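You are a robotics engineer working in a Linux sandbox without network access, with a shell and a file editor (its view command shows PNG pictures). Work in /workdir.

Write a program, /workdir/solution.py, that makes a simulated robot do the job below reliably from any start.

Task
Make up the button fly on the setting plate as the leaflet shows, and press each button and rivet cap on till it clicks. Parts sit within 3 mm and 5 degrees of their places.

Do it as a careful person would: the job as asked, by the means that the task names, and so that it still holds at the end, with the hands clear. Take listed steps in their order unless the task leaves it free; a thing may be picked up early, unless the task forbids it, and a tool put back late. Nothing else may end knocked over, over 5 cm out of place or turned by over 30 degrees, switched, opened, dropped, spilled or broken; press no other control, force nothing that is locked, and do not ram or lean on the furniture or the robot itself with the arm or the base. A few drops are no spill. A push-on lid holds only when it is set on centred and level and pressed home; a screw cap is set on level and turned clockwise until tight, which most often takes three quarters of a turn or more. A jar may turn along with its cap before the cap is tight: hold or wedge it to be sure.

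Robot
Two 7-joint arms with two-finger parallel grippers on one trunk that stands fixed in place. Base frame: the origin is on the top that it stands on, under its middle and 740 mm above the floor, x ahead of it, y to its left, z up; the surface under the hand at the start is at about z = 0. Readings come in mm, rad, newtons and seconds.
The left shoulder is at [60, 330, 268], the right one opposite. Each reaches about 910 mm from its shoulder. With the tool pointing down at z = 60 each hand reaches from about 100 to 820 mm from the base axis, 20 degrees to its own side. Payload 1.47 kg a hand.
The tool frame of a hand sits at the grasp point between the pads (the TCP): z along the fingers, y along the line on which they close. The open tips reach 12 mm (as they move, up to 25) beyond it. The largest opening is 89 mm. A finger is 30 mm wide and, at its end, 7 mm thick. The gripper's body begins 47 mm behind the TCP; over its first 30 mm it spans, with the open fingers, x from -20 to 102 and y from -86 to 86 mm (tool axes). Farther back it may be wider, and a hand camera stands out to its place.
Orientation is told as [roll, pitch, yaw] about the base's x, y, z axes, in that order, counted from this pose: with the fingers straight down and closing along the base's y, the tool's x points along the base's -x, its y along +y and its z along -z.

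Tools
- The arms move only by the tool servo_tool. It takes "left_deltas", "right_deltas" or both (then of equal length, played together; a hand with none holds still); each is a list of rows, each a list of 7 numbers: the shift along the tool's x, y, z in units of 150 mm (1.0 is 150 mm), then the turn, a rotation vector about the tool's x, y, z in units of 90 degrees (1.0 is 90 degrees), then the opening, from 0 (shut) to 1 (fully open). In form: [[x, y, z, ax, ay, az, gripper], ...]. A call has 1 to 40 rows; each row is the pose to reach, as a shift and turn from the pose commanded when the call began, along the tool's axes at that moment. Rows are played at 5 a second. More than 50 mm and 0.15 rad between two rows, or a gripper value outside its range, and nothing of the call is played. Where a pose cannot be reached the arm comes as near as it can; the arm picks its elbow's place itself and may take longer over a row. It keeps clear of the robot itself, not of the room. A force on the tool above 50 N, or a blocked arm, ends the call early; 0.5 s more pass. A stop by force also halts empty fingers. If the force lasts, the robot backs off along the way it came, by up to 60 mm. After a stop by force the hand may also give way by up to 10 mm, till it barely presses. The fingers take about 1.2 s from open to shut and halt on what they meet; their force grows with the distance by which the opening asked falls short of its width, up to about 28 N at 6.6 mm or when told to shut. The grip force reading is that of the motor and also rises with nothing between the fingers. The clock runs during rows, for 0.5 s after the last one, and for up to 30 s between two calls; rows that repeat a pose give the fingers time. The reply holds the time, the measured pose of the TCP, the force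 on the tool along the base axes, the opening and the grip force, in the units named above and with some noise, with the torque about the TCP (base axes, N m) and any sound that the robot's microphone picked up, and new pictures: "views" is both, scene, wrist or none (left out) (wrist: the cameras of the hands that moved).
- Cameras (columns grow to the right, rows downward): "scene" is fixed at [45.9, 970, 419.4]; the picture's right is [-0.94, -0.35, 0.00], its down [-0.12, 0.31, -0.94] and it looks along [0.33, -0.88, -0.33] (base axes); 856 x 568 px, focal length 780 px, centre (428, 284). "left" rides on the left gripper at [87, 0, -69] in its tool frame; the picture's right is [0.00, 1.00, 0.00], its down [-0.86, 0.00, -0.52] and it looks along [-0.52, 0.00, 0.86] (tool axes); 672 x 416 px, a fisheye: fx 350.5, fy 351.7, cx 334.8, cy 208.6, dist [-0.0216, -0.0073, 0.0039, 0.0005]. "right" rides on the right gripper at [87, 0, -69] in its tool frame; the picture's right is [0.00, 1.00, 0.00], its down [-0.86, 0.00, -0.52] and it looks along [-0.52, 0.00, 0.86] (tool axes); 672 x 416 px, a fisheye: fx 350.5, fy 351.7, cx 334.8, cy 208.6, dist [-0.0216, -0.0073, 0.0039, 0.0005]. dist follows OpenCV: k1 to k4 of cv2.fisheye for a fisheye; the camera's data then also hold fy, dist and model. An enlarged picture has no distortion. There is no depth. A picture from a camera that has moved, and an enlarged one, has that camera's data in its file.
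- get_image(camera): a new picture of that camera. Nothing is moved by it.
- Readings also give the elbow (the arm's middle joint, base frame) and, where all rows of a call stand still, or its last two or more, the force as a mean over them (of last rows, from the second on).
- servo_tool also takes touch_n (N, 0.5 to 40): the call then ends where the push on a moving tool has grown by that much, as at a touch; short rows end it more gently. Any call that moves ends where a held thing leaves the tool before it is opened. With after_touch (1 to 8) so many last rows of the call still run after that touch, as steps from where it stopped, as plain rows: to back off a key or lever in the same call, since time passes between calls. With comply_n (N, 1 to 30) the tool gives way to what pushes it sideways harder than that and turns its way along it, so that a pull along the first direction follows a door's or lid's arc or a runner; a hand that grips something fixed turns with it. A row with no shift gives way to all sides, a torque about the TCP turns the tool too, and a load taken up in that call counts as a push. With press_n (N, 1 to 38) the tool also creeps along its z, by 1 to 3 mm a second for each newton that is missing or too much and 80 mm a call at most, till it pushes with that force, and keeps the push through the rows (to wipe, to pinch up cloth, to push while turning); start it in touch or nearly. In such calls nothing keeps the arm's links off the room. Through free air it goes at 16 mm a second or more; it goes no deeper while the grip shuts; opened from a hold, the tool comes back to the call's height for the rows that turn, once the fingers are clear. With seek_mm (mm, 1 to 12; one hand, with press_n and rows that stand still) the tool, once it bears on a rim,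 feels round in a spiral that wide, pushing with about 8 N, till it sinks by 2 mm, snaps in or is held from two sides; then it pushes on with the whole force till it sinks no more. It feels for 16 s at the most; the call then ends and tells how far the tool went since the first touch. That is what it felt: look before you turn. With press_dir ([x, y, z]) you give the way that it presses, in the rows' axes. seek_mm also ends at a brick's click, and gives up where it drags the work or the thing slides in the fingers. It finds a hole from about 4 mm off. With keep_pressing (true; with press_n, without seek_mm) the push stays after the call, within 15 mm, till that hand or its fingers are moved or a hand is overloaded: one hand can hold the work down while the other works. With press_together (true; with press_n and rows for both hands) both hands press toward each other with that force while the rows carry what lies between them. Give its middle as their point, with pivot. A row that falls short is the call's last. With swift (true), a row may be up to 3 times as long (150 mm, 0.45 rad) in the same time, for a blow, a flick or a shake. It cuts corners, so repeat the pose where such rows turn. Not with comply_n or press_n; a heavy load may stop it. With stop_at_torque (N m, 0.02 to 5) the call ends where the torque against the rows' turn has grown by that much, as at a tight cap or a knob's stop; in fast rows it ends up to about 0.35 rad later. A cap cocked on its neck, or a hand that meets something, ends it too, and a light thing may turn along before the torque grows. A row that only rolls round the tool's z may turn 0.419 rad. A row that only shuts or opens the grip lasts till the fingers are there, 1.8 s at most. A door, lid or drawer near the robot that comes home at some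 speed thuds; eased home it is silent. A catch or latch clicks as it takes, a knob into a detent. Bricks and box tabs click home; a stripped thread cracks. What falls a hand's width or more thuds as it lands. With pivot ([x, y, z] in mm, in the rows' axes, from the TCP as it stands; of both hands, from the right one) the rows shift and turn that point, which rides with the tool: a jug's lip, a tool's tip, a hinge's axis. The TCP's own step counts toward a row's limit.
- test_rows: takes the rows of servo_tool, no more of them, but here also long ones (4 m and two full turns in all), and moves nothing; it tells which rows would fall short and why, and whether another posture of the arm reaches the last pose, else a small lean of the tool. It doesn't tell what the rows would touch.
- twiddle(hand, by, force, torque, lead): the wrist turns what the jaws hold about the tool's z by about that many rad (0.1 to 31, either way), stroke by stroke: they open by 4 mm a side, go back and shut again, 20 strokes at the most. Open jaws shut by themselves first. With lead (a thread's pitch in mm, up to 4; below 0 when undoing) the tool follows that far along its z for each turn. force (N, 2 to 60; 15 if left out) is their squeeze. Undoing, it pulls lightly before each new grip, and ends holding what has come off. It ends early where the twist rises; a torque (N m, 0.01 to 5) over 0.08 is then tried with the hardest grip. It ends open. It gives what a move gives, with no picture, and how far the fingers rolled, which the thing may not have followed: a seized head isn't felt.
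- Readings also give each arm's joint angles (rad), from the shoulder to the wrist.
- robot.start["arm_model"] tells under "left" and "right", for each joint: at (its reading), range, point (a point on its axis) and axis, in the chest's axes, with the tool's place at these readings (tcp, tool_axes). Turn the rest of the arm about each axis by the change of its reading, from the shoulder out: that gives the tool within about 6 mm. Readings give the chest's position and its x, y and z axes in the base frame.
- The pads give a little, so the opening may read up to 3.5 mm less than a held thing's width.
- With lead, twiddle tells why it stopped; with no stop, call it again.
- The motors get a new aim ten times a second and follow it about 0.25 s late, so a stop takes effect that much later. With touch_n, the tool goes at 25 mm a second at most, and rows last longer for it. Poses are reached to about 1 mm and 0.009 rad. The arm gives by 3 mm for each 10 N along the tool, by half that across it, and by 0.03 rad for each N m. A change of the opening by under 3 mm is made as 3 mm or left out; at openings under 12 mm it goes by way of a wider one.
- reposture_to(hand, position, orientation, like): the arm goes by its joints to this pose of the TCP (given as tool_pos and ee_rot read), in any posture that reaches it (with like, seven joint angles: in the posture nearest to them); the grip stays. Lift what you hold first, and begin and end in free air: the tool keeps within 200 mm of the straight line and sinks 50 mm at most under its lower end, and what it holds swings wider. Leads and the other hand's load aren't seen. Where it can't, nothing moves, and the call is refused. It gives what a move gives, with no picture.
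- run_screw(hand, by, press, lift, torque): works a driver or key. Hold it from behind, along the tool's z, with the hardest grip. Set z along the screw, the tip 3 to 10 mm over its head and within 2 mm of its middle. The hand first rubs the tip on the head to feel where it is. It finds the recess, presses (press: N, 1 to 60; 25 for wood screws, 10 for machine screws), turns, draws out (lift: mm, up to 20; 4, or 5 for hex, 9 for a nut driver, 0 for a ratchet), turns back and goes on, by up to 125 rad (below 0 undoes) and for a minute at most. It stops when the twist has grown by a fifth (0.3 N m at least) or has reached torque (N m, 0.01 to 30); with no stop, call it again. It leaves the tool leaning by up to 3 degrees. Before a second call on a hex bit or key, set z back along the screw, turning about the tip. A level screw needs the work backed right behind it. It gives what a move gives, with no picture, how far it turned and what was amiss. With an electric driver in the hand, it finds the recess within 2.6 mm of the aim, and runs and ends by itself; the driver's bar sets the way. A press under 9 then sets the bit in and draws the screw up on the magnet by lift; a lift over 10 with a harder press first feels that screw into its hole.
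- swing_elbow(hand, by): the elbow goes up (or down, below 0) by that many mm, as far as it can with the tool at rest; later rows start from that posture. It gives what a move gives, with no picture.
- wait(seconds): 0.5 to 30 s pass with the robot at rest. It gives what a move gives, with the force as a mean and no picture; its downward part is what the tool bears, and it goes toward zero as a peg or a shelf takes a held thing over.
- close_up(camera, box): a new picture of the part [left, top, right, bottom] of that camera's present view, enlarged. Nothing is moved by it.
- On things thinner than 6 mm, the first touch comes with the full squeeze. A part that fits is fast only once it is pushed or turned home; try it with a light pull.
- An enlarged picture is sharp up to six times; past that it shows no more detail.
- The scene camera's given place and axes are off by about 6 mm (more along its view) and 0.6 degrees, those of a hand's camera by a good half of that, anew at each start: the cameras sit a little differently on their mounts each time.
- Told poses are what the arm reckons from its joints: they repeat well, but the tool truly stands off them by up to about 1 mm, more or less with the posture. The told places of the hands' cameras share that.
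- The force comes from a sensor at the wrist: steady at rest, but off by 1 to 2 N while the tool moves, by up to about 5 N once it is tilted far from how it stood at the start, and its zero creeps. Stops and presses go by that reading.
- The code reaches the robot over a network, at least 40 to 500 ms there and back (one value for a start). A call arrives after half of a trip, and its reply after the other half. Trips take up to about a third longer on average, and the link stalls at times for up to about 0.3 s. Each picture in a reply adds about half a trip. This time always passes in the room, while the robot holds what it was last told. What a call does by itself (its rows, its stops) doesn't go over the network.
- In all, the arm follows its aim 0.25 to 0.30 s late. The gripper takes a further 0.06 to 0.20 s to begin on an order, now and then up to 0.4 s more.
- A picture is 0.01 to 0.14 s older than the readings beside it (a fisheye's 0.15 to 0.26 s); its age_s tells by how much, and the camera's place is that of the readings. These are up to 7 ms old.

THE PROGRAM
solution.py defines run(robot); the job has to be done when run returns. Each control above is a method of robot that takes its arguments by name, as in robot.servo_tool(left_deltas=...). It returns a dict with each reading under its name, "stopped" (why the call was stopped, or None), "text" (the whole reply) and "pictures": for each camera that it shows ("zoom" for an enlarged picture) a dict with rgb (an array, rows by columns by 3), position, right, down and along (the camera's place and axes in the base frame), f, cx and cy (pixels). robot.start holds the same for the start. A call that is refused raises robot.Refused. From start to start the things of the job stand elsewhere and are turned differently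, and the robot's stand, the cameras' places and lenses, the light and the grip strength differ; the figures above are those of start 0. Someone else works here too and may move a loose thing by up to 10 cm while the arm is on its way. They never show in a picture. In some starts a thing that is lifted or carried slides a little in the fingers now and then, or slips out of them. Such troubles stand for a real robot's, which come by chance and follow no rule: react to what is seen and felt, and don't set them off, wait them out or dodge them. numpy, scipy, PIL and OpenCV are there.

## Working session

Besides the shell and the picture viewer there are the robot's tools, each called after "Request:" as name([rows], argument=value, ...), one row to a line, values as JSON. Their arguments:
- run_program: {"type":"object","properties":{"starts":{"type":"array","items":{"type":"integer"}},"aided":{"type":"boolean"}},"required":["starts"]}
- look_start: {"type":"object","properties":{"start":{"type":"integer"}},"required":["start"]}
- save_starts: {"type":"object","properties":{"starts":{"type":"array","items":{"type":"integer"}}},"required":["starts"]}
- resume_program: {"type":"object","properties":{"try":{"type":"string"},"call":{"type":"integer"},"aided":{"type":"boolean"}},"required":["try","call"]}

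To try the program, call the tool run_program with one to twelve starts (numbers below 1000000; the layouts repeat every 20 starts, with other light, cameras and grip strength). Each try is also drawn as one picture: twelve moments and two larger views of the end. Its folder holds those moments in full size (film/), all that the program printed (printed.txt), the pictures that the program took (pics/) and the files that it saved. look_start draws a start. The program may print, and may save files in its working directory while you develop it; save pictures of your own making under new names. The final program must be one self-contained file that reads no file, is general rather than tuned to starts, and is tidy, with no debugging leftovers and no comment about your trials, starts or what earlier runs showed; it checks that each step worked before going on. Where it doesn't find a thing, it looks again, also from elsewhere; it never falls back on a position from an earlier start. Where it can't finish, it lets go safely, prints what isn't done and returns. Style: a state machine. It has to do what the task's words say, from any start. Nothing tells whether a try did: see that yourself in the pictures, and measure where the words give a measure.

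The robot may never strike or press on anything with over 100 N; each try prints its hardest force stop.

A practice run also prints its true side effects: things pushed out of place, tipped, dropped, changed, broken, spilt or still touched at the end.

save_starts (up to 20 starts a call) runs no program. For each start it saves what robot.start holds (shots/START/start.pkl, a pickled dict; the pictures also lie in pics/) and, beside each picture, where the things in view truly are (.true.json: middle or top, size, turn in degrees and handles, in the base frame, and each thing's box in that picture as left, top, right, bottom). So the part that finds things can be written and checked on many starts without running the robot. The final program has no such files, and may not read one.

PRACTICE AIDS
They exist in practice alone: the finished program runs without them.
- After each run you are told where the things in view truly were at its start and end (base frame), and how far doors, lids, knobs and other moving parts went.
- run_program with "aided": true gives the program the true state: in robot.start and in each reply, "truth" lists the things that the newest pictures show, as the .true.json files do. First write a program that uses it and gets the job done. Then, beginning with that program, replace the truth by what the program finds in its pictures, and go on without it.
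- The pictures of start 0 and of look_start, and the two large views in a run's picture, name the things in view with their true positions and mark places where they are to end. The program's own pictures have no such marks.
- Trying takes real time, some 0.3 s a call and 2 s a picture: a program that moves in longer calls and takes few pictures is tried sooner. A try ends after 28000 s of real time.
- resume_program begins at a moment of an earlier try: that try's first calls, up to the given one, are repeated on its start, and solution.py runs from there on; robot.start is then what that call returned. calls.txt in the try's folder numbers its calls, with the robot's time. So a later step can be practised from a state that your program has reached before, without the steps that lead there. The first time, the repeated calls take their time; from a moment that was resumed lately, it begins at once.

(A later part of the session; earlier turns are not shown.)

Request:
run_program(starts=[80,81,82,83,84,85,86,87,88,89,90,91], aided=false)

```text
start 80: the program ran to its end; ended at 2587 s after 1954 calls; force stops 0; side effects: none; picture: runs/016_start80/film.png
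truly, at the start (base frame, mm): button tack middle [195.0, -5.0, 15.0], turned -90.0 degrees; button tack middle [207.0, -40.0, 15.0], turned -90.0 degrees; button tack middle [175.0, 51.0, 15.0], turned 143.0 degrees; button tack middle [160.0, -254.0, 6.0], turned -168.0 degrees; button tack middle [119.0, -88.0, 6.0], turned -116.0 degrees; rivet post middle [442.0, 215.0, 16.0], turned -3.0 degrees; rivet post middle [410.0, 66.0, 16.0], turned 9.0 degrees; denim fly piece middle [349.0, 373.0, 25.0], turned -90.0 degrees; leather patch middle [410.0, -40.0, 23.0], turned 0.0 degrees; jeans button middle [260.0, 0.0, 14.0], turned -90.0 degrees; jeans button middle [296.0, -165.0, 14.0], turned -21.0 degrees; jeans button middle [286.0, -44.0, 14.0], turned -25.0 degrees; jeans button middle [368.0, -146.0, 14.0], turned -168.0 degrees; jeans button middle [334.0, -89.0, 14.0], turned -128.0 degrees; rivet cap middle [172.0, 108.0, 13.0], turned 134.0 degrees; rivet cap middle [174.0, -35.0, 13.0], turned 4.0 degrees
truly, at the end (base frame, mm): button tack middle [315.0, 192.0, 25.0], turned -50.0 degrees; button tack middle [315.0, 230.0, 25.0], turned -79.0 degrees; button tack middle [315.0, 154.0, 25.0], turned 172.0 degrees; button tack middle [351.0, -143.0, 12.0], turned -140.0 degrees; button tack middle [315.0, 116.0, 25.0], turned -105.0 degrees; rivet post middle [442.0, 215.0, 16.0], turned -3.0 degrees; rivet post middle [410.0, 66.0, 16.0], turned 9.0 degrees; denim fly piece middle [349.0, 373.0, 25.0], turned -90.0 degrees; leather patch middle [410.0, -40.0, 23.0], turned 0.0 degrees; jeans button middle [260.0, 0.0, 14.0], turned -90.0 degrees; jeans button middle [296.0, -165.0, 14.0], turned -21.0 degrees; jeans button middle [286.0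, -44.0, 14.0], turned -25.0 degrees; jeans button middle [368.0, -146.0, 14.0], turned -168.0 degrees; jeans button middle [334.0, -89.0, 14.0], turned -128.0 degrees; rivet cap middle [172.0, 108.0, 13.0], turned 134.0 degrees; rivet cap middle [174.0, -35.0, 13.0], turned 4.0 degrees
approach: the tack is no longer where it was
carry: stopped (left hand): the held thing left the tool; the commanded pose is now the measured one
search: no tack is to be found
search: no tack is to be found
search: no tack is to be found
search: no tack is to be found
study: the tack is no longer where it was
search: no tack is to be found
search: the left arm fell short
search: no tack is to be found
search: no tack is to be found
search: no tack is to be found
search: no tack is to be found
study: the tack is no longer where it was
search: the left arm fell short
search: no tack is to be found
Not fitted: 1 x tack, 2 x rivet post, 1 x denim, 1 x leather patch, 5 x button, 2 x rivet cap
clock 2587 real 4434 views 1001

start 81: the program ran to its end; ended at 848 s after 528 calls; force stops 0; side effects: none; picture: runs/016_start81/film.png
truly, at the start (base frame, mm): button tack middle [245.0, -55.0, 15.0], turned -90.0 degrees; button tack middle [257.0, -90.0, 15.0], turned -90.0 degrees; button tack middle [508.0, -137.0, 15.0], turned 1.0 degrees; button tack middle [275.0, -261.0, 6.0], turned 11.0 degrees; button tack middle [252.0, -228.0, 15.0], turned -134.0 degrees; rivet post middle [405.0, -35.0, 16.0], turned -56.0 degrees; rivet post middle [498.0, -7.0, 16.0], turned -24.0 degrees; denim fly piece middle [399.0, 323.0, 25.0], turned -90.0 degrees; leather patch middle [460.0, -90.0, 23.0], turned 0.0 degrees; jeans button middle [310.0, -50.0, 14.0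], turned -90.0 degrees; jeans button middle [325.0, -88.0, 14.0], turned -90.0 degrees; jeans button middle [351.0, -135.0, 14.0], turned 104.0 degrees; jeans button middle [213.0, 29.0, 14.0], turned -95.0 degrees; jeans button middle [310.0, -228.0, 14.0], turned -114.0 degrees; rivet cap middle [473.0, -242.0, 4.0], turned -116.0 degrees; rivet cap middle [390.0, -243.0, 4.0], turned 91.0 degrees
truly, at the end (base frame, mm): rivet post middle [277.0, 180.0, 26.0], turned -23.0 degrees; denim fly piece middle [319.0, 103.0, 23.0], turned -90.0 degrees; leather patch middle [298.0, 180.0, 26.0], turned 91.0 degrees; jeans button middle [365.0, 104.0, 30.0], turned -60.0 degrees; jeans button middle [365.0, 142.0, 30.0], turned -40.0 degrees; jeans button middle [365.0, 67.0, 30.0], turned 153.0 degrees; jeans button middle [364.0, 181.0, 30.0], turned -76.0 degrees; jeans button middle [364.0, 29.0, 30.0], turned -64.0 degrees; rivet cap middle [277.0, 180.0, 32.0], turned -46.0 degrees; rivet cap middle [319.0, 180.0, 32.0], turned 165.0 degrees; small blue jeans middle [399.0, 634.0, 30.0], its own corners (two of the hem, then the upper outer ends) [[392.0, 645.0, 2.0], [315.0, 637.0, 6.0], [296.0, 580.0, 16.0], [393.0, 693.0, 61.0]], the middle of its top edge [402.0, 622.0, 37.0], 22% lying open
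align: stopped in row 4 (left hand): the held thing left the tool; the commanded pose is now the measured one
lower: the denim stops 6.5 mm above its seat
The button fly is made up.
clock 848 real 1964 views 127

start 82: the program ran to its end; ended at 796 s after 472 calls; force stops 0; side effects: none; picture: runs/016_start82/film.png
truly, at the start (base frame, mm): button tack middle [195.0, -5.0, 15.0], turned -90.0 degrees; button tack middle [207.0, -40.0, 15.0], turned -90.0 degrees; button tack middle [326.0, -147.0, 15.0], turned 30.0 degrees; button tack middle [193.0, -190.0, 6.0], turned -36.0 degrees; button tack middle [225.0, -190.0, 6.0], turned -66.0 degrees; rivet post middle [391.0, 64.0, 16.0], turned 15.0 degrees; rivet post middle [326.0, 25.0, 16.0], turned -40.0 degrees; denim fly piece middle [349.0, 373.0, 25.0], turned -90.0 degrees; leather patch middle [410.0, -40.0, 23.0], turned 0.0 degrees; jeans button middle [260.0, 0.0, 14.0], turned -90.0 degrees; jeans button middle [171.0, 88.0, 14.0], turned -62.0 degrees; jeans button middle [324.0, -98.0, 14.0], turned 17.0 degrees; jeans button middle [451.0, -130.0, 14.0], turned 52.0 degrees; jeans button middle [138.0, -56.0, 5.0], turned 79.0 degrees; rivet cap middle [435.0, -183.0, 6.0], turned 180.0 degrees; rivet cap middle [361.0, -171.0, 13.0], turned 127.0 degrees
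truly, at the end (base frame, mm): button tack middle [315.0, 192.0, 25.0], turned -51.0 degrees; button tack middle [315.0, 154.0, 25.0], turned -60.0 degrees; button tack middle [316.0, 231.0, 25.0], turned 31.0 degrees; button tack middle [315.0, 78.0, 25.0], turned 3.0 degrees; button tack middle [315.0, 116.0, 25.0], turned -26.0 degrees; rivet post middle [270.0, 230.0, 26.0], turned 15.0 degrees; rivet post middle [228.0, 231.0, 26.0], turned -50.0 degrees; denim fly piece middle [269.0, 153.0, 23.0], turned -90.0 degrees; leather patch middle [249.0, 230.0, 26.0], turned -90.0 degrees; jeans button middle [315.0, 154.0, 30.0], turned -120.0 degrees; jeans button middle [316.0, 231.0, 30.0], turned 8.0 degrees; jeans button middle [315.0, 116.0, 30.0], turned 17.0 degrees; jeans button middle [315.0, 192.0, 30.0], turned 52.0 degrees; jeans button middle [315.0, 78.0, 30.0], turned 87.0 degrees; rivet cap middle [228.0, 231.0, 32.0], turned -143.0 degrees; rivet cap middle [270.0, 230.0, 32.0], turned 148.0 degrees
pick: the fingers read 0.0 mm on the button
approach: the button is no longer where it was
The button fly is made up.
clock 796 real 1926 views 105

start 83: the program ran to its end; ended at 839 s after 422 calls; force stops 0; side effects: none; picture: runs/016_start83/film.png
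truly, at the start (base frame, mm): button tack middle [195.0, -55.0, 15.0], turned -90.0 degrees; button tack middle [207.0, -90.0, 15.0], turned -90.0 degrees; button tack middle [327.0, -147.0, 15.0], turned -96.0 degrees; button tack middle [91.0, -191.0, 6.0], turned 144.0 degrees; button tack middle [216.0, -198.0, 15.0], turned -105.0 degrees; rivet post middle [381.0, 98.0, 16.0], turned 129.0 degrees; rivet post middle [433.0, -2.0, 16.0], turned 14.0 degrees; denim fly piece middle [350.0, 323.0, 25.0], turned -90.0 degrees; leather patch middle [410.0, -90.0, 23.0], turned 0.0 degrees; jeans button middle [260.0, -50.0, 14.0], turned -90.0 degrees; jeans button middle [437.0, -151.0, 14.0], turned 28.0 degrees; jeans button middle [175.0, -94.0, 14.0], turned 165.0 degrees; jeans button middle [269.0, -125.0, 14.0], turned -170.0 degrees; jeans button middle [413.0, -217.0, 14.0], turned 44.0 degrees; rivet cap middle [297.0, -93.0, 13.0], turned 48.0 degrees; rivet cap middle [365.0, -137.0, 13.0], turned 143.0 degrees
truly, at the end (base frame, mm): button tack middle [315.0, 104.0, 25.0], turned -37.0 degrees; button tack middle [315.0, 142.0, 25.0], turned -82.0 degrees; button tack middle [315.0, 180.0, 25.0], turned -119.0 degrees; button tack middle [315.0, 29.0, 25.0], turned -153.0 degrees; button tack middle [314.0, 66.0, 25.0], turned -117.0 degrees; rivet post middle [270.0, 180.0, 26.0], turned 108.0 degrees; rivet post middle [228.0, 179.0, 26.0], turned 14.0 degrees; denim fly piece middle [270.0, 103.0, 23.0], turned -90.0 degrees; leather patch middle [248.0, 180.0, 26.0], turned -90.0 degrees; jeans button middle [315.0, 104.0, 30.0], turned -119.0 degrees; jeans button middle [315.0, 180.0, 30.0], turned 97.0 degrees; jeans button middle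 [315.0, 29.0, 30.0], turned -155.0 degrees; jeans button middle [314.0, 66.0, 30.0], turned -152.0 degrees; jeans button middle [315.0, 142.0, 30.0], turned 54.0 degrees; rivet cap middle [270.0, 180.0, 32.0], turned 88.0 degrees; rivet cap middle [228.0, 179.0, 32.0], turned -157.0 degrees
The button fly is made up.
clock 839 real 1869 views 99

start 84: the program ran to its end; ended at 1574 s after 1027 calls; force stops 0; side effects: none; picture: runs/016_start84/film.png
truly, at the start (base frame, mm): button tack middle [245.0, -55.0, 15.0], turned -90.0 degrees; button tack middle [257.0, -90.0, 15.0], turned -90.0 degrees; button tack middle [414.0, -194.0, 15.0], turned 19.0 degrees; button tack middle [199.0, -278.0, 6.0], turned -12.0 degrees; button tack middle [270.0, -270.0, 6.0], turned -53.0 degrees; rivet post middle [421.0, 32.0, 16.0], turned 151.0 degrees; rivet post middle [431.0, 69.0, 16.0], turned 11.0 degrees; denim fly piece middle [400.0, 323.0, 25.0], turned -90.0 degrees; leather patch middle [460.0, -90.0, 23.0], turned 0.0 degrees; jeans button middle [310.0, -50.0, 14.0], turned -90.0 degrees; jeans button middle [215.0, 51.0, 14.0], turned -22.0 degrees; jeans button middle [476.0, -191.0, 14.0], turned 101.0 degrees; jeans button middle [352.0, -241.0, 5.0], turned 89.0 degrees; jeans button middle [326.0, -161.0, 14.0], turned -124.0 degrees; rivet cap middle [206.0, 17.0, 6.0], turned 90.0 degrees; rivet cap middle [382.0, -134.0, 13.0], turned -158.0 degrees
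truly, at the end (base frame, mm): button tack middle [365.0, 141.0, 25.0], turned -88.0 degrees; button tack middle [366.0, 103.0, 25.0], turned -79.0 degrees; button tack middle [365.0, 27.0, 25.0], turned 34.0 degrees; button tack middle [365.0, 65.0, 25.0], turned 11.0 degrees; button tack middle [366.0, 179.0, 25.0], turned -101.0 degrees; rivet post middle [274.0, 151.0, 24.0], turned 148.0 degrees; denim fly piece middle [320.0, 102.0, 30.0], turned -91.0 degrees; leather patch middle [460.0, -90.0, 23.0], turned 180.0 degrees; jeans button middle [310.0, -50.0, 14.0], turned -90.0 degrees; jeans button middle [215.0, 51.0, 14.0], turned -22.0 degrees; jeans button middle [476.0, -191.0, 14.0], turned 101.0 degrees; jeans button middle [352.0, -241.0, 5.0], turned 89.0 degrees; jeans button middle [326.0, -161.0, 14.0], turned -124.0 degrees; rivet cap middle [206.0, 17.0, 6.0], turned 90.0 degrees; rivet cap middle [382.0, -134.0, 13.0], turned -158.0 degrees; small blue jeans middle [399.0, 634.0, 30.0], its own corners (two of the hem, then the upper outer ends) [[392.0, 645.0, 2.0], [316.0, 637.0, 6.0], [296.0, 580.0, 16.0], [393.0, 693.0, 61.0]], the middle of its top edge [402.0, 621.0, 37.0], 22% lying open
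lower: the leather patch stops 9.4 mm above its seat
lower: the leather patch stops 9.6 mm above its seat
lower: the leather patch stops 7.8 mm above its seat
lower: the leather patch stops 7.9 mm above its seat
inspect: a denim has left its seat
approach: there is no way to take the denim
study: there is no way to take the denim
study: there is no way to take the denim
study: there is no way to take the denim
study: there is no way to take the denim
study: there is no way to take the denim
study: there is no way to take the denim
study: there is no way to take the denim
study: there is no way to take the denim
study: there is no way to take the denim
study: there is no way to take the denim
study: there is no way to take the denim
study: there is no way to take the denim
study: there is no way to take the denim
Not fitted: 1 x denim, 1 x leather patch, 5 x button, 2 x rivet cap
clock 1574 real 2961 views 361

start 85: the program ran to its end; ended at 819 s after 487 calls; force stops 0; side effects: none; picture: runs/016_start85/film.png
truly, at the start (base frame, mm): button tack middle [195.0, -55.0, 15.0], turned -90.0 degrees; button tack middle [207.0, -90.0, 15.0], turned -90.0 degrees; button tack middle [363.0, -189.0, 15.0], turned 151.0 degrees; button tack middle [55.0, -221.0, 6.0], turned 58.0 degrees; button tack middle [143.0, -134.0, 6.0], turned -34.0 degrees; rivet post middle [305.0, -105.0, 16.0], turned 171.0 degrees; rivet post middle [361.0, -68.0, 16.0], turned 51.0 degrees; denim fly piece middle [350.0, 323.0, 25.0], turned -90.0 degrees; leather patch middle [410.0, -90.0, 23.0], turned 0.0 degrees; jeans button middle [260.0, -50.0, 14.0], turned -90.0 degrees; jeans button middle [246.0, -243.0, 5.0], turned -111.0 degrees; jeans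 button middle [331.0, -144.0, 14.0], turned 144.0 degrees; jeans button middle [400.0, -135.0, 14.0], turned -108.0 degrees; jeans button middle [322.0, -221.0, 14.0], turned 149.0 degrees; rivet cap middle [411.0, -221.0, 13.0], turned -85.0 degrees; rivet cap middle [422.0, -172.0, 13.0], turned -128.0 degrees
truly, at the end (base frame, mm): button tack middle [315.0, 180.0, 25.0], turned -11.0 degrees; button tack middle [315.0, 66.0, 25.0], turned -150.0 degrees; button tack middle [316.0, 29.0, 25.0], turned 60.0 degrees; rivet post middle [270.0, 180.0, 26.0], turned 150.0 degrees; rivet post middle [228.0, 180.0, 26.0], turned 61.0 degrees; denim fly piece middle [270.0, 103.0, 23.0], turned -90.0 degrees; leather patch middle [250.0, 180.0, 26.0], turned 89.0 degrees; jeans button middle [315.0, 142.0, 30.0], turned -119.0 degrees; jeans button middle [316.0, 29.0, 30.0], turned -155.0 degrees; jeans button middle [315.0, 104.0, 30.0], turned 144.0 degrees; jeans button middle [315.0, 180.0, 30.0], turned -41.0 degrees; jeans button middle [315.0, 66.0, 30.0], turned 149.0 degrees; rivet cap middle [270.0, 180.0, 32.0], turned -6.0 degrees; rivet cap middle [228.0, 180.0, 32.0], turned -67.0 degrees; small blue jeans middle [349.0, 634.0, 30.0], its own corners (two of the hem, then the upper outer ends) [[342.0, 645.0, 2.0], [266.0, 637.0, 6.0], [246.0, 580.0, 16.0], [343.0, 693.0, 61.0]], the middle of its top edge [352.0, 621.0, 37.0], 22% lying open
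pick: the tack has left the fingers
inspect: stopped (left hand): the held thing left the tool; the commanded pose is now the measured one
approach: the tack is no longer where it was
The button fly is made up.
clock 819 real 1875 views 127

start 86: the program ran to its end; ended at 1017 s after 618 calls; force stops 1, the hardest at 50 N; side effects: none; picture: runs/016_start86/film.png
truly, at the start (base frame, mm): button tack middle [195.0, -5.0, 15.0], turned -90.0 degrees; button tack middle [207.0, -40.0, 15.0], turned -90.0 degrees; button tack middle [269.0, -174.0, 15.0], turned 10.0 degrees; button tack middle [69.0, -154.0, 6.0], turned 130.0 degrees; button tack middle [123.0, -160.0, 6.0], turned 92.0 degrees; rivet post middle [458.0, 195.0, 16.0], turned 109.0 degrees; rivet post middle [474.0, 13.0, 3.0], turned -103.0 degrees; denim fly piece middle [349.0, 373.0, 25.0], turned -90.0 degrees; leather patch middle [410.0, -40.0, 23.0], turned 0.0 degrees; jeans button middle [260.0, 0.0, 14.0], turned -90.0 degrees; jeans button middle [353.0, -68.0, 14.0], turned 52.0 degrees; jeans button middle [372.0, -111.0, 14.0], turned -98.0 degrees; jeans button middle [424.0, -129.0, 14.0], turned 79.0 degrees; jeans button middle [452.0, -87.0, 14.0], turned -135.0 degrees; rivet cap middle [152.0, -68.0, 4.0], turned -105.0 degrees; rivet cap middle [385.0, -183.0, 6.0], turned -180.0 degrees
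truly, at the end (base frame, mm): button tack middle [315.0, 192.0, 25.0], turned -20.0 degrees; button tack middle [315.0, 155.0, 25.0], turned -30.0 degrees; button tack middle [315.0, 230.0, 25.0], turned 108.0 degrees; button tack middle [315.0, 78.0, 25.0], turned 170.0 degrees; button tack middle [315.0, 116.0, 25.0], turned 172.0 degrees; rivet post middle [270.0, 230.0, 26.0], turned 139.0 degrees; rivet post middle [228.0, 231.0, 26.0], turned -76.0 degrees; denim fly piece middle [270.0, 154.0, 23.0], turned -90.0 degrees; leather patch middle [249.0, 230.0, 26.0], turned 90.0 degrees; jeans button middle [315.0, 230.0, 30.0], turned -50.0 degrees; jeans button middle [315.0, 116.0, 30.0], turned 62.0 degrees; jeans button middle [315.0, 78.0, 30.0], turned -109.0 degrees; jeans button middle [315.0, 155.0, 30.0], turned 78.0 degrees; jeans button middle [315.0, 192.0, 30.0], turned -135.0 degrees; rivet cap middle [270.0, 230.0, 32.0], turned -135.0 degrees; rivet cap middle [228.0, 231.0, 32.0], turned -86.0 degrees
search: stopped (left hand): the force on the tool passed its limit at 50 N (the readings are from after the stop); the commanded pose is now the measured one
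The button fly is made up.
clock 1017 real 2210 views 195

start 87: the program ran to its end; ended at 827 s after 503 calls; force stops 0; side effects: none; picture: runs/016_start87/film.png
truly, at the start (base frame, mm): button tack middle [195.0, -5.0, 15.0], turned -90.0 degrees; button tack middle [207.0, -40.0, 15.0], turned -90.0 degrees; button tack middle [147.0, -5.0, 3.0], turned 22.0 degrees; button tack middle [109.0, -90.0, 6.0], turned 95.0 degrees; button tack middle [187.0, -194.0, 6.0], turned 134.0 degrees; rivet post middle [423.0, 193.0, 16.0], turned 45.0 degrees; rivet post middle [377.0, 61.0, 16.0], turned -154.0 degrees; denim fly piece middle [350.0, 373.0, 25.0], turned -90.0 degrees; leather patch middle [410.0, -40.0, 23.0], turned 0.0 degrees; jeans button middle [260.0, 0.0, 14.0], turned -90.0 degrees; jeans button middle [438.0, -96.0, 14.0], turned 119.0 degrees; jeans button middle [304.0, -86.0, 14.0], turned 7.0 degrees; jeans button middle [357.0, -179.0, 14.0], turned 96.0 degrees; jeans button middle [378.0, -87.0, 14.0], turned 110.0 degrees; rivet cap middle [385.0, -148.0, 13.0], turned -13.0 degrees; rivet cap middle [151.0, 63.0, 4.0], turned 27.0 degrees
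truly, at the end (base frame, mm): rivet post middle [228.0, 230.0, 26.0], turned 56.0 degrees; denim fly piece middle [270.0, 153.0, 23.0], turned -90.0 degrees; leather patch middle [250.0, 230.0, 26.0], turned -90.0 degrees; jeans button middle [315.0, 154.0, 30.0], turned -70.0 degrees; jeans button middle [316.0, 230.0, 30.0], turned 68.0 degrees; jeans button middle [315.0, 116.0, 30.0], turned 6.0 degrees; jeans button middle [315.0, 78.0, 30.0], turned 107.0 degrees; jeans button middle [315.0, 192.0, 30.0], turned 120.0 degrees; rivet cap middle [270.0, 230.0, 32.0], turned 37.0 degrees; rivet cap middle [228.0, 230.0, 32.0], turned 17.0 degrees; small blue jeans middle [349.0, 684.0, 30.0], its own corners (two of the hem, then the upper outer ends) [[342.0, 695.0, 2.0], [266.0, 687.0, 6.0], [246.0, 630.0, 16.0], [343.0, 743.0, 61.0]], the middle of its top edge [352.0, 671.0, 37.0], 22% lying open
carry: stopped (left hand): the held thing left the tool; the commanded pose is now the measured one
The button fly is made up.
clock 827 real 1922 views 130

start 88: the program ran to its end; ended at 702 s after 441 calls; force stops 0; side effects: none; picture: runs/016_start88/film.png
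truly, at the start (base frame, mm): button tack middle [195.0, -105.0, 15.0], turned -90.0 degrees; button tack middle [207.0, -140.0, 15.0], turned -90.0 degrees; button tack middle [364.0, -202.0, 15.0], turned -90.0 degrees; button tack middle [218.0, -316.0, 6.0], turned -98.0 degrees; button tack middle [58.0, -225.0, 6.0], turned -61.0 degrees; rivet post middle [421.0, -65.0, 16.0], turned 108.0 degrees; rivet post middle [454.0, -149.0, 16.0], turned 25.0 degrees; denim fly piece middle [349.0, 273.0, 25.0], turned -90.0 degrees; leather patch middle [410.0, -140.0, 23.0], turned 0.0 degrees; jeans button middle [260.0, -100.0, 14.0], turned -90.0 degrees; jeans button middle [301.0, -139.0, 14.0], turned -131.0 degrees; jeans button middle [149.0, -132.0, 5.0], turned -53.0 degrees; jeans button middle [439.0, -224.0, 14.0], turned -111.0 degrees; jeans button middle [300.0, -84.0, 14.0], turned 36.0 degrees; rivet cap middle [166.0, -72.0, 13.0], turned -82.0 degrees; rivet cap middle [357.0, -292.0, 4.0], turned 112.0 degrees
truly, at the end (base frame, mm): button tack middle [314.0, 54.0, 25.0], turned -78.0 degrees; button tack middle [314.0, 92.0, 25.0], turned -56.0 degrees; button tack middle [314.0, 16.0, 25.0], turned -31.0 degrees; button tack middle [315.0, 131.0, 25.0], turned -11.0 degrees; button tack middle [315.0, -22.0, 25.0], turned -34.0 degrees; rivet post middle [270.0, 131.0, 26.0], turned 59.0 degrees; rivet post middle [227.0, 130.0, 26.0], turned -56.0 degrees; denim fly piece middle [269.0, 53.0, 23.0], turned -90.0 degrees; leather patch middle [249.0, 130.0, 26.0], turned 90.0 degrees; jeans button middle [314.0, 92.0, 30.0], turned -40.0 degrees; jeans button middle [314.0, 54.0, 30.0], turned -91.0 degrees; jeans button middle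 [314.0, 16.0, 30.0], turned -12.0 degrees; jeans button middle [315.0, -22.0, 30.0], turned -141.0 degrees; jeans button middle [315.0, 131.0, 30.0], turned 43.0 degrees; rivet cap middle [270.0, 131.0, 32.0], turned -122.0 degrees; rivet cap middle [227.0, 130.0, 32.0], turned -180.0 degrees
pick: stopped in row 6 (left hand): the held thing left the tool; the commanded pose is now the measured one
The button fly is made up.
clock 702 real 1750 views 102

start 89: the program ran to its end; ended at 685 s after 409 calls; force stops 0; side effects: none; picture: runs/016_start89/film.png
truly, at the start (base frame, mm): button tack middle [245.0, -55.0, 15.0], turned -90.0 degrees; button tack middle [257.0, -90.0, 15.0], turned -90.0 degrees; button tack middle [469.0, -197.0, 15.0], turned -6.0 degrees; button tack middle [281.0, -265.0, 6.0], turned 58.0 degrees; button tack middle [174.0, -182.0, 6.0], turned -147.0 degrees; denim fly piece middle [399.0, 323.0, 25.0], turned -90.0 degrees; leather patch middle [460.0, -90.0, 23.0], turned 0.0 degrees; jeans button middle [310.0, -50.0, 14.0], turned -90.0 degrees; jeans button middle [370.0, -165.0, 14.0], turned -151.0 degrees; jeans button middle [376.0, -225.0, 14.0], turned -52.0 degrees; jeans button middle [199.0, -79.0, 7.0], turned 48.0 degrees; jeans button middle [302.0, -148.0, 14.0], turned -119.0 degrees; rivet cap middle [349.0, -26.0, 13.0], turned -168.0 degrees; rivet cap middle [479.0, -142.0, 13.0], turned 28.0 degrees; button fly leaflet middle [646.0, 194.0, 133.0], turned -89.0 degrees; riveting board middle [360.0, 110.0, 12.0], turned -90.0 degrees
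truly, at the end (base frame, mm): button tack middle [365.0, 143.0, 25.0], turned -80.0 degrees; button tack middle [365.0, 105.0, 25.0], turned -39.0 degrees; button tack middle [365.0, 28.0, 25.0], turned -11.0 degrees; button tack middle [365.0, 181.0, 25.0], turned 36.0 degrees; button tack middle [364.0, 66.0, 25.0], turned -76.0 degrees; rivet post middle [278.0, 180.0, 26.0], turned -146.0 degrees; denim fly piece middle [320.0, 103.0, 23.0], turned -90.0 degrees; leather patch middle [300.0, 180.0, 26.0], turned 90.0 degrees; jeans button middle [365.0, 181.0, 30.0], turned -121.0 degrees; jeans button middle [365.0, 105.0, 30.0], turned -101.0 degrees; jeans button middle [365.0, 28.0, 30.0], turned -93.0 degrees; jeans button middle [364.0, 66.0, 30.0], turned 126.0 degrees; jeans button middle [365.0, 143.0, 30.0], turned -58.0 degrees; rivet cap middle [278.0, 180.0, 32.0], turned -118.0 degrees; rivet cap middle [320.0, 180.0, 32.0], turned 88.0 degrees; small blue jeans middle [399.0, 634.0, 30.0], its own corners (two of the hem, then the upper outer ends) [[392.0, 645.0, 2.0], [315.0, 637.0, 6.0], [296.0, 580.0, 16.0], [393.0, 693.0, 61.0]], the middle of its top edge [402.0, 622.0, 37.0], 22% lying open
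The button fly is made up.
clock 685 real 1650 views 89

start 90: the program ran to its end; ended at 735 s after 429 calls; force stops 0; side effects: none; picture: runs/016_start90/film.png
truly, at the start (base frame, mm): button tack middle [245.0, -55.0, 15.0], turned -90.0 degrees; button tack middle [257.0, -90.0, 15.0], turned -90.0 degrees; button tack middle [414.0, -132.0, 15.0], turned 133.0 degrees; button tack middle [216.0, -201.0, 15.0], turned 66.0 degrees; button tack middle [143.0, -133.0, 6.0], turned -10.0 degrees; rivet post middle [445.0, 36.0, 16.0], turned 74.0 degrees; rivet post middle [469.0, -5.0, 16.0], turned -25.0 degrees; denim fly piece middle [399.0, 323.0, 25.0], turned -90.0 degrees; leather patch middle [460.0, -90.0, 23.0], turned 0.0 degrees; jeans button middle [310.0, -50.0, 14.0], turned -90.0 degrees; jeans button middle [349.0, -39.0, 14.0], turned -175.0 degrees; jeans button middle [411.0, -244.0, 5.0], turned 174.0 degrees; jeans button middle [457.0, -142.0, 14.0], turned -68.0 degrees; jeans button middle [186.0, -106.0, 5.0], turned 75.0 degrees; rivet cap middle [425.0, -189.0, 13.0], turned 38.0 degrees; rivet cap middle [325.0, -220.0, 13.0], turned 148.0 degrees
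truly, at the end (base frame, mm): button tack middle [365.0, 142.0, 25.0], turned -28.0 degrees; button tack middle [365.0, 104.0, 25.0], turned -39.0 degrees; button tack middle [365.0, 29.0, 25.0], turned 76.0 degrees; button tack middle [365.0, 66.0, 25.0], turned 0.0 degrees; rivet post middle [278.0, 181.0, 26.0], turned -75.0 degrees; denim fly piece middle [319.0, 103.0, 23.0], turned -90.0 degrees; leather patch middle [299.0, 181.0, 26.0], turned 90.0 degrees; jeans button middle [364.0, 180.0, 30.0], turned -121.0 degrees; jeans button middle [365.0, 142.0, 30.0], turned -86.0 degrees; jeans button middle [365.0, 66.0, 30.0], turned -136.0 degrees; jeans button middle [365.0, 104.0, 30.0], turned -99.0 degrees; jeans button middle [365.0, 29.0, 30.0], turned 169.0 degrees; rivet cap middle [278.0, 181.0, 32.0], turned 118.0 degrees; rivet cap middle [320.0, 181.0, 32.0], turned -141.0 degrees; small blue jeans middle [399.0, 634.0, 30.0], its own corners (two of the hem, then the upper outer ends) [[392.0, 645.0, 2.0], [315.0, 637.0, 6.0], [296.0, 580.0, 16.0], [393.0, 693.0, 61.0]], the middle of its top edge [402.0, 622.0, 37.0], 22% lying open
The button fly is made up.
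clock 734 real 1774 views 92

start 91: the program ran to its end; ended at 762 s after 489 calls; force stops 0; side effects: none; picture: runs/016_start91/film.png
truly, at the start (base frame, mm): button tack middle [245.0, -55.0, 15.0], turned -90.0 degrees; button tack middle [257.0, -90.0, 15.0], turned -90.0 degrees; button tack middle [333.0, -135.0, 15.0], turned -32.0 degrees; button tack middle [270.0, -312.0, 6.0], turned -154.0 degrees; button tack middle [273.0, -345.0, 6.0], turned 67.0 degrees; rivet post middle [419.0, 204.0, 16.0], turned -62.0 degrees; rivet post middle [450.0, 111.0, 16.0], turned -28.0 degrees; denim fly piece middle [400.0, 323.0, 25.0], turned -90.0 degrees; leather patch middle [460.0, -90.0, 23.0], turned 0.0 degrees; jeans button middle [310.0, -50.0, 14.0], turned -90.0 degrees; jeans button middle [433.0, -170.0, 14.0], turned 150.0 degrees; jeans button middle [491.0, -214.0, 14.0], turned 45.0 degrees; jeans button middle [395.0, -212.0, 14.0], turned 106.0 degrees; jeans button middle [517.0, -130.0, 7.0], turned 132.0 degrees; rivet cap middle [519.0, -170.0, 6.0], turned -87.0 degrees; rivet cap middle [437.0, -242.0, 4.0], turned 85.0 degrees
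truly, at the end (base frame, mm): button tack middle [365.0, 67.0, 25.0], turned -101.0 degrees; button tack middle [365.0, 104.0, 25.0], turned -41.0 degrees; button tack middle [365.0, 29.0, 25.0], turned 14.0 degrees; rivet post middle [278.0, 180.0, 26.0], turned -82.0 degrees; denim fly piece middle [319.0, 103.0, 23.0], turned -90.0 degrees; leather patch middle [299.0, 181.0, 26.0], turned 90.0 degrees; jeans button middle [365.0, 180.0, 30.0], turned -101.0 degrees; jeans button middle [365.0, 104.0, 30.0], turned 170.0 degrees; jeans button middle [365.0, 142.0, 30.0], turned 15.0 degrees; jeans button middle [365.0, 67.0, 30.0], turned 146.0 degrees; jeans button middle [365.0, 29.0, 30.0], turned -169.0 degrees; rivet cap middle [278.0, 180.0, 32.0], turned 116.0 degrees; rivet cap middle [320.0, 181.0, 32.0], turned 144.0 degrees; small blue jeans middle [399.0, 634.0, 30.0], its own corners (two of the hem, then the upper outer ends) [[392.0, 645.0, 2.0], [316.0, 637.0, 6.0], [296.0, 580.0, 16.0], [393.0, 693.0, 61.0]], the middle of its top edge [402.0, 621.0, 37.0], 22% lying open
approach: the tack is no longer where it was
The button fly is made up.
clock 762 real 1773 views 130
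```

```bash
cd /workdir; cp -r dev/src dev/src_016; grep -n -B14 -A6 "passed its limit" runs/016_start86/log.txt | cut -c1-260 | head -34; echo; grep -n -B3 "fell short" runs/016_start80/log.txt | cut -c1-260
```

```text
198- 219.4      identify [[685.77 355.62   5.  ] [v81] steel] -> tack[687.26 352.96   4.57]/106 s=0.41 e=-7 (0.4s)
199- 219.4      identify [[338.53 571.8    5.  ] [v82] steel] -> tack[340.39 576.74   8.25]/59 s=0.41 e=2 (0.4s)
200- 219.4      identify [[331.72 612.53   5.  ] [v82] steel] -> tack[333.63 620.12   8.16]/61 s=0.32 e=-6 (0.3s)
201- 219.4      identify [[348.46 263.44  15.  ] [v83] steel] -> tack[345.08 261.15  15.01]/6 s=0.38 e=-6 (0.2s)
202- 219.4      _scan [left [274.35 154.89  21.  ] .] -> [v80 [[0.5272114998972277 tack[691.62 328.88   4.95]/102] [0.3550855576088066 tack[382.14 589.34   8.41]/53] [0.4060275209833478 tack[687.26 352.96   4.57]/106] [0.41059932167224444 tack[340.39 576.74   
203- 223.4         #161 repost left [318.02 420.55 221.5 ] rot [0.004, 0.316, -1.309] F [0.2, -0.2, 0.1] w 0.0  q [-0.11 -0.68  0.02  2.66 -0.32  1.22  1.85] dq 0.03
204- 224.6         #162 wait left [318.32 420.55 221.9 ] rot [0.0, 0.317, -1.31] F [0.4, -0.1, 0.1] w 0.0 
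205- 224.6      _new_spots [v84 .] -> [[516.8  355.58   5.  ] [357.26 499.08   5.  ] [223.07 499.07   5.  ] [303.38 499.48   5.  ]] (0.8s)
206- 224.6      identify [[516.8  355.58   5.  ] [v85] steel] -> tack[516.79 349.37   4.33]/133 s=0.38 e=-1 (0.2s)
207- 224.6      identify [[357.26 499.08   5.  ] [v86] steel] -> tack[349.28 492.81  13.62]/105 s=0.48 e=-2 (0.8s)
208- 224.6      identify [[223.07 499.07   5.  ] [v87] steel] -> tack[231.71 492.83  13.64]/105 s=0.49 e=-1 (0.8s)
209- 224.6      identify [[303.38 499.48   5.  ] [v88] steel] -> tack[308.19 492.83  13.63]/105 s=0.48 e=-1 (0.8s)
210- 224.6      _scan [left [274.35 154.89  21.  ] .] -> [v84 [[0.3802896138639487 tack[516.79 349.37   4.33]/133] [0.48241400724467315 tack[349.28 492.81  13.62]/105] [0.4853869416175474 tack[231.71 492.83  13.64]/105] [0.47946882419618636 tack[308.19 492.83 
211- 231.6         #168 repost left [663.72 376.05 306.7 ] rot [0.0, -0.601, -1.047] F [-5.0, -1.3, -0.4] w 0.0  q [-0.25  0.29 -0.03  1.57  0.64  1.19  1.6 ] dq 0.03
212: 232.7         #169 repost left [664.12 378.65 292.3 ] rot [0.044, -0.611, -1.049] F [-4.2, 0.4, -2.4] w 3.2 stopped (left hand): the force on the tool passed its limit at 50 N (the readings are from after the stop); th q [-0.25  0.27 -0.03  1.65  0.66  1.
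213: 232.7   SETBACK search stopped (left hand): the force on the tool passed its limit at 50 N (the readings are from after the stop); the commanded pose is now the measured one
214- 232.7 RECOVER real 552
215- 233.9         #170 wait right [ 526.9 -302.8  398.4] rot [-0.103, -0.014, -0.511] F [0.1, -0.8, 0.4] w 0.0 
216- 235.0         #171 wait left [665.52 379.75 296.2 ] rot [0.047, -0.611, -1.054] F [-4.3, 0.6, -0.5] w 0.0 
217- 235.0 INSPECT real 555
218- 235.0 SEARCH real 555
219- 237.1         #172 repost left [269.72 174.35 233.7 ] rot [0.002, 0.068, -1.311] F [0.5, 0.1, 0.5] w 0.0  q [ 0.62 -0.71  0.04  2.62 -0.02  1.28  2.49] dq 0.05

1825-1573.3      _scan [left [315.56  75.47  26.5 ] .] -> [v574 [[0.6090184606003897 tack[690.73 351.43   5.77]/93] [0.3191247565100907 tack[348.73 448.    34.11]/78] [0.3496018584553593 tack[403.53 412.47  32.31]/149] [0.3584917801463237 tack[403.41 371.87  3
1826-1578.5         #1157 repost left [324.91 499.19 287.6 ] rot [0.118, 0.07, 2.969] F [-0.2, 0.0, 0.4] w 14.8  q [-0.66 -0.53 -0.01  2.36  0.13  1.36 -0.87] dq 0.00
1827-1582.0         #1158 repost left [657.81 405.59 177.6 ] rot [0.037, -0.468, -1.04] F [-19.1, -1.6, 9.9] w 13.3  q [-0.26  0.38 -0.    1.77  0.57  0.9   1.51] dq 0.05
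1828:1582.0   SETBACK search the left arm fell short
--
2853-2402.5      _scan [left [314.12  75.58  26.67] .] -> [v929 [[0.4983548111226806 tack[233.66 154.9   27.06]/89] [0.39968827377340777 tack[233.18 120.33  26.62]/156] [0.35164584416862904 tack[228.47  97.88  24.7 ]/114] [0.4898622942672636 tack[233.64 154.93
2854-2408.1         #1818 repost left [414.31 279.59 231.3 ] rot [0.417, 0.065, 2.503] F [0.3, 0.1, 0.3] w 14.8  q [-0.04 -0.21 -0.04  2.25  0.35  1.34 -0.85] dq 0.04
2855-2411.2         #1819 repost left [649.51 464.69 217.  ] rot [0.03, -0.609, -1.321] F [-17.8, -8.7, 5.3] w 12.0  q [-0.42  0.52 -0.02  1.45  0.64  1.33  1.18] dq 0.06
2856:2411.2   SETBACK search the left arm fell short
```

```bash
cd /workdir; grep -n -E "^ *[0-9.]+ [A-Z_]+ real|SETBACK|is_seated|held_in|as much as" runs/016_start84/log.txt | awk -F: '$1>300' | cut -c1-170 | sed -n 1,110p
```

```text
301: 298.4 CHOOSE real 608
303: 298.4 APPROACH real 608
309: 303.8 PICK real 615
314: 312.4 CARRY real 628
316: 313.9 ALIGN real 630
319: 315.4 LOWER real 635
327: 323.8         #196 servo_ right [287.  180.5  47.6] rot [0.0, 0.005, -0.002] F [0.2, -0.2, 0.1] w 2.8 stopped in row 12 (right hand): the force on the tool changed b
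330: 326.9 CHECK real 653
332: 326.9      is_seated [v62 seat] -> True (1.6s)
333: 326.9 TICK_OFF real 656
334: 326.9 INSPECT real 656
338: 330.9      is_seated [v63 seat] -> True (3.2s)
340: 330.9      is_seated [v64 seat] -> True (1.4s)
342: 330.9      is_seated [v65 seat] -> True (1.4s)
344: 330.9      is_seated [v66 seat] -> True (1.0s)
346: 330.9      is_seated [v67 seat] -> True (1.5s)
348: 330.9      is_seated [v68 seat] -> True (1.9s)
350: 330.9      is_seated [v69 seat] -> True (1.2s)
351: 330.9 SEARCH real 680
352: 330.9 CHOOSE real 680
354: 330.9 APPROACH real 680
361: 346.4 PICK real 697
366: 356.6 CARRY real 717
368: 358.3 ALIGN real 723
370: 360.1      held_in [v71 left denim [-56.87  -0.    18.42] z[-0. -0. -1.]] -> [-57.28   0.4   19.01] z[ 0.    -0.012 -1.   ] (1.1s)
371: 360.1 LOWER real 730
382: 372.7 CHECK real 753
383: 372.7      is_seated [v72 seat] -> True (0.1s)
384: 372.7 TICK_OFF real 754
385: 372.7 CHOOSE real 754
387: 372.7 APPROACH real 754
393: 377.4 PICK real 760
398: 387.6 CARRY real 779
400: 390.1 ALIGN real 785
402: 391.8      held_in [v74 left leather patch [-0.08  0.   15.11] z[-0.  0. -1.]] -> [-0.12 -0.03 15.19] z[-0.02  -0.001 -1.   ] (0.4s)
403: 391.8 LOWER real 791
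411: 399.5         #238 servo_ left [298.33 179.59  53.6 ] rot [0.005, -0.023, 1.569] F [-0.1, 0.9, 1.7] w 68.0 stopped in row 6 (left hand): the force on the tool change
412: 399.5 ALIGN real 812
414: 401.6      held_in [v75 left leather patch [-0.12 -0.03 15.19] z[-0.02  -0.001 -1.   ]] -> [-0.2   0.01 15.27] z[-0.018 -0.    -1.   ] (0.6s)
415: 401.6 LOWER real 823
423: 409.3         #244 servo_ left [298.23 178.19  53.5 ] rot [-0.002, -0.014, 1.569] F [0.0, 0.8, 1.8] w 68.0 stopped in row 6 (left hand): the force on the tool change
424: 409.3 ALIGN real 848
426: 411.5      held_in [v76 left leather patch [-0.2   0.01 15.27] z[-0.018 -0.    -1.   ]] -> [-0.29 -0.12 15.34] z[-0.017 -0.002 -1.   ] (0.5s)
427: 411.5 LOWER real 862
435: 419.5         #250 servo_ left [298.73 180.99  53.4 ] rot [0.005, -0.014, 1.56] F [-0.1, 0.8, 2.3] w 68.0 stopped in row 7 (left hand): the force on the tool changed
436: 419.5 ALIGN real 889
438: 421.7      held_in [v77 left leather patch [-0.29 -0.12 15.34] z[-0.017 -0.002 -1.   ]] -> [-0.35  0.   15.42] z[-0.017  0.001 -1.   ] (0.4s)
439: 421.7 LOWER real 901
447: 429.4         #256 servo_ left [298.73 176.69  53.8 ] rot [-0.004, -0.016, 1.569] F [0.1, 1.1, 1.8] w 68.0 stopped in row 6 (left hand): the force on the tool change
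448: 429.4 ALIGN real 926
450: 431.6      held_in [v78 left leather patch [-0.35  0.   15.42] z[-0.017  0.001 -1.   ]] -> [-0.39  0.03 15.5 ] z[-0.015  0.002 -1.   ] (0.4s)
451: 431.6 LOWER real 934
459: 439.4         #262 servo_ left [299.13 181.49  52.9 ] rot [0.005, -0.007, 1.569] F [0.2, 1.1, 2.4] w 68.0 stopped in row 7 (left hand): the force on the tool changed
460: 439.4 ALIGN real 960
462: 441.5      held_in [v79 left leather patch [-0.39  0.03 15.5 ] z[-0.015  0.002 -1.   ]] -> [-0.49 -0.02 15.58] z[-0.012  0.001 -1.   ] (0.4s)
463: 441.5 LOWER real 970
471: 449.3         #268 servo_ left [297.93 179.19  53.3 ] rot [0.004, -0.016, 1.569] F [0.3, 1.2, 2.1] w 68.0 stopped in row 7 (left hand): the force on the tool changed
472: 449.3 ALIGN real 997
474: 451.5      held_in [v80 left leather patch [-0.49 -0.02 15.58] z[-0.012  0.001 -1.   ]] -> [-0.53  0.02 15.64] z[-0.013  0.002 -1.   ] (0.4s)
475: 451.5 LOWER real 1008
483: 459.4         #274 servo_ left [300.23 179.29  53.  ] rot [0.004, -0.005, 1.571] F [0.2, 1.1, 2.0] w 68.0 stopped in row 7 (left hand): the force on the tool changed
484: 459.4   SETBACK lower the leather patch stops 9.4 mm above its seat
485: 459.4 RECOVER real 1033
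489: 463.4 SET_DOWN real 1061
492: 470.1         #279 servo_ left [459.53 -89.71  39.3 ] rot [0.0, -0.011, -0.003] F [0.1, 1.1, 1.1] w 68.0 stopped in row 17 (left hand): the force on the tool changed
495: 473.2 RETRY real 1085
496: 473.2 INSPECT real 1085
499: 476.5      is_seated [v81 seat] -> False (0.1s)
502: 481.0      is_seated [v82 seat] -> True (0.1s)
503: 481.0 SEARCH real 1097
504: 481.0 CHOOSE real 1097
506: 481.0 APPROACH real 1097
512: 484.6 PICK real 1102
517: 494.8 CARRY real 1120
519: 497.3 ALIGN real 1126
521: 499.0      held_in [v84 left leather patch [ 0.08 -0.   14.51] z[-0.  0. -1.]] -> [ 0.28  0.23 14.54] z[-0.027  0.001 -1.   ] (0.4s)
522: 499.0 LOWER real 1133
530: 506.9         #300 servo_ left [298.83 179.79  52.7 ] rot [0.007, -0.03, -1.571] F [0.2, 1.3, 1.9] w 68.0 stopped in row 7 (left hand): the force on the tool changed
531: 506.9 ALIGN real 1158
533: 509.1      held_in [v85 left leather patch [ 0.28  0.23 14.54] z[-0.027  0.001 -1.   ]] -> [ 0.31  0.18 14.57] z[-0.025 -0.002 -1.   ] (0.6s)
534: 509.1 LOWER real 1167
542: 517.0         #306 servo_ left [298.43 181.59  52.5 ] rot [-0.005, -0.023, -1.58] F [0.3, 1.3, 1.6] w 68.0 stopped in row 7 (left hand): the force on the tool change
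543: 517.0 ALIGN real 1191
545: 519.1      held_in [v86 left leather patch [ 0.31  0.18 14.57] z[-0.025 -0.002 -1.   ]] -> [ 0.24  0.07 14.62] z[-0.023 -0.005 -1.   ] (0.4s)
546: 519.1 LOWER real 1200
554: 526.9         #312 servo_ left [298.73 179.59  52.4 ] rot [-0.007, -0.022, -1.588] F [0.3, 1.2, 1.7] w 68.0 stopped in row 7 (left hand): the force on the tool chang
555: 526.9 ALIGN real 1224
557: 529.1      held_in [v87 left leather patch [ 0.24  0.07 14.62] z[-0.023 -0.005 -1.   ]] -> [ 0.19  0.11 14.66] z[-0.024 -0.002 -1.   ] (0.4s)
558: 529.1 LOWER real 1233
566: 536.9         #318 servo_ left [299.03 182.59  52.3 ] rot [0.002, -0.033, -1.58] F [0.3, 1.1, 1.6] w 68.0 stopped in row 7 (left hand): the force on the tool changed
567: 536.9 ALIGN real 1257
569: 539.0      held_in [v88 left leather patch [ 0.19  0.11 14.66] z[-0.024 -0.002 -1.   ]] -> [ 0.14  0.17 14.71] z[-0.024 -0.    -1.   ] (0.5s)
570: 539.0 LOWER real 1267
578: 546.9         #324 servo_ left [297.93 177.89  52.8 ] rot [0.002, -0.026, -1.58] F [0.6, 1.5, 1.9] w 68.0 stopped in row 7 (left hand): the force on the tool changed
579: 546.9 ALIGN real 1294
581: 549.0      held_in [v89 left leather patch [ 0.14  0.17 14.71] z[-0.024 -0.    -1.   ]] -> [ 0.08  0.2  14.75] z[-0.024  0.002 -1.   ] (0.4s)
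582: 549.0 LOWER real 1305
590: 556.6         #330 servo_ left [299.73 180.59  52.7 ] rot [0.002, -0.026, -1.574] F [0.3, 1.5, 1.5] w 68.0 stopped in row 6 (left hand): the force on the tool change
591: 556.6 ALIGN real 1329
593: 558.8      held_in [v90 left leather patch [ 0.08  0.2  14.75] z[-0.024  0.002 -1.   ]] -> [ 0.06  0.11 14.81] z[-0.022  0.    -1.   ] (0.4s)
594: 558.8 LOWER real 1342
602: 566.5         #336 servo_ left [297.53 180.29  52.4 ] rot [0.0, -0.021, -1.576] F [0.2, 1.4, 1.6] w 68.0 stopped in row 5 (left hand): the force on the tool changed 
603: 566.5   SETBACK lower the leather patch stops 9.6 mm above its seat
604: 566.5 RECOVER real 1369
608: 570.5 SET_DOWN real 1386
611: 577.3         #341 servo_ left [460.33 -90.01  38.9 ] rot [0.004, -0.021, 3.135] F [0.6, 1.0, 1.3] w 68.0 stopped in row 17 (left hand): the force on the tool change
614: 580.5 RETRY real 1411
615: 580.5 INSPECT real 1411
618: 583.8      is_seated [v91 seat] -> True (0.1s)
619: 583.8 SEARCH real 1416
```

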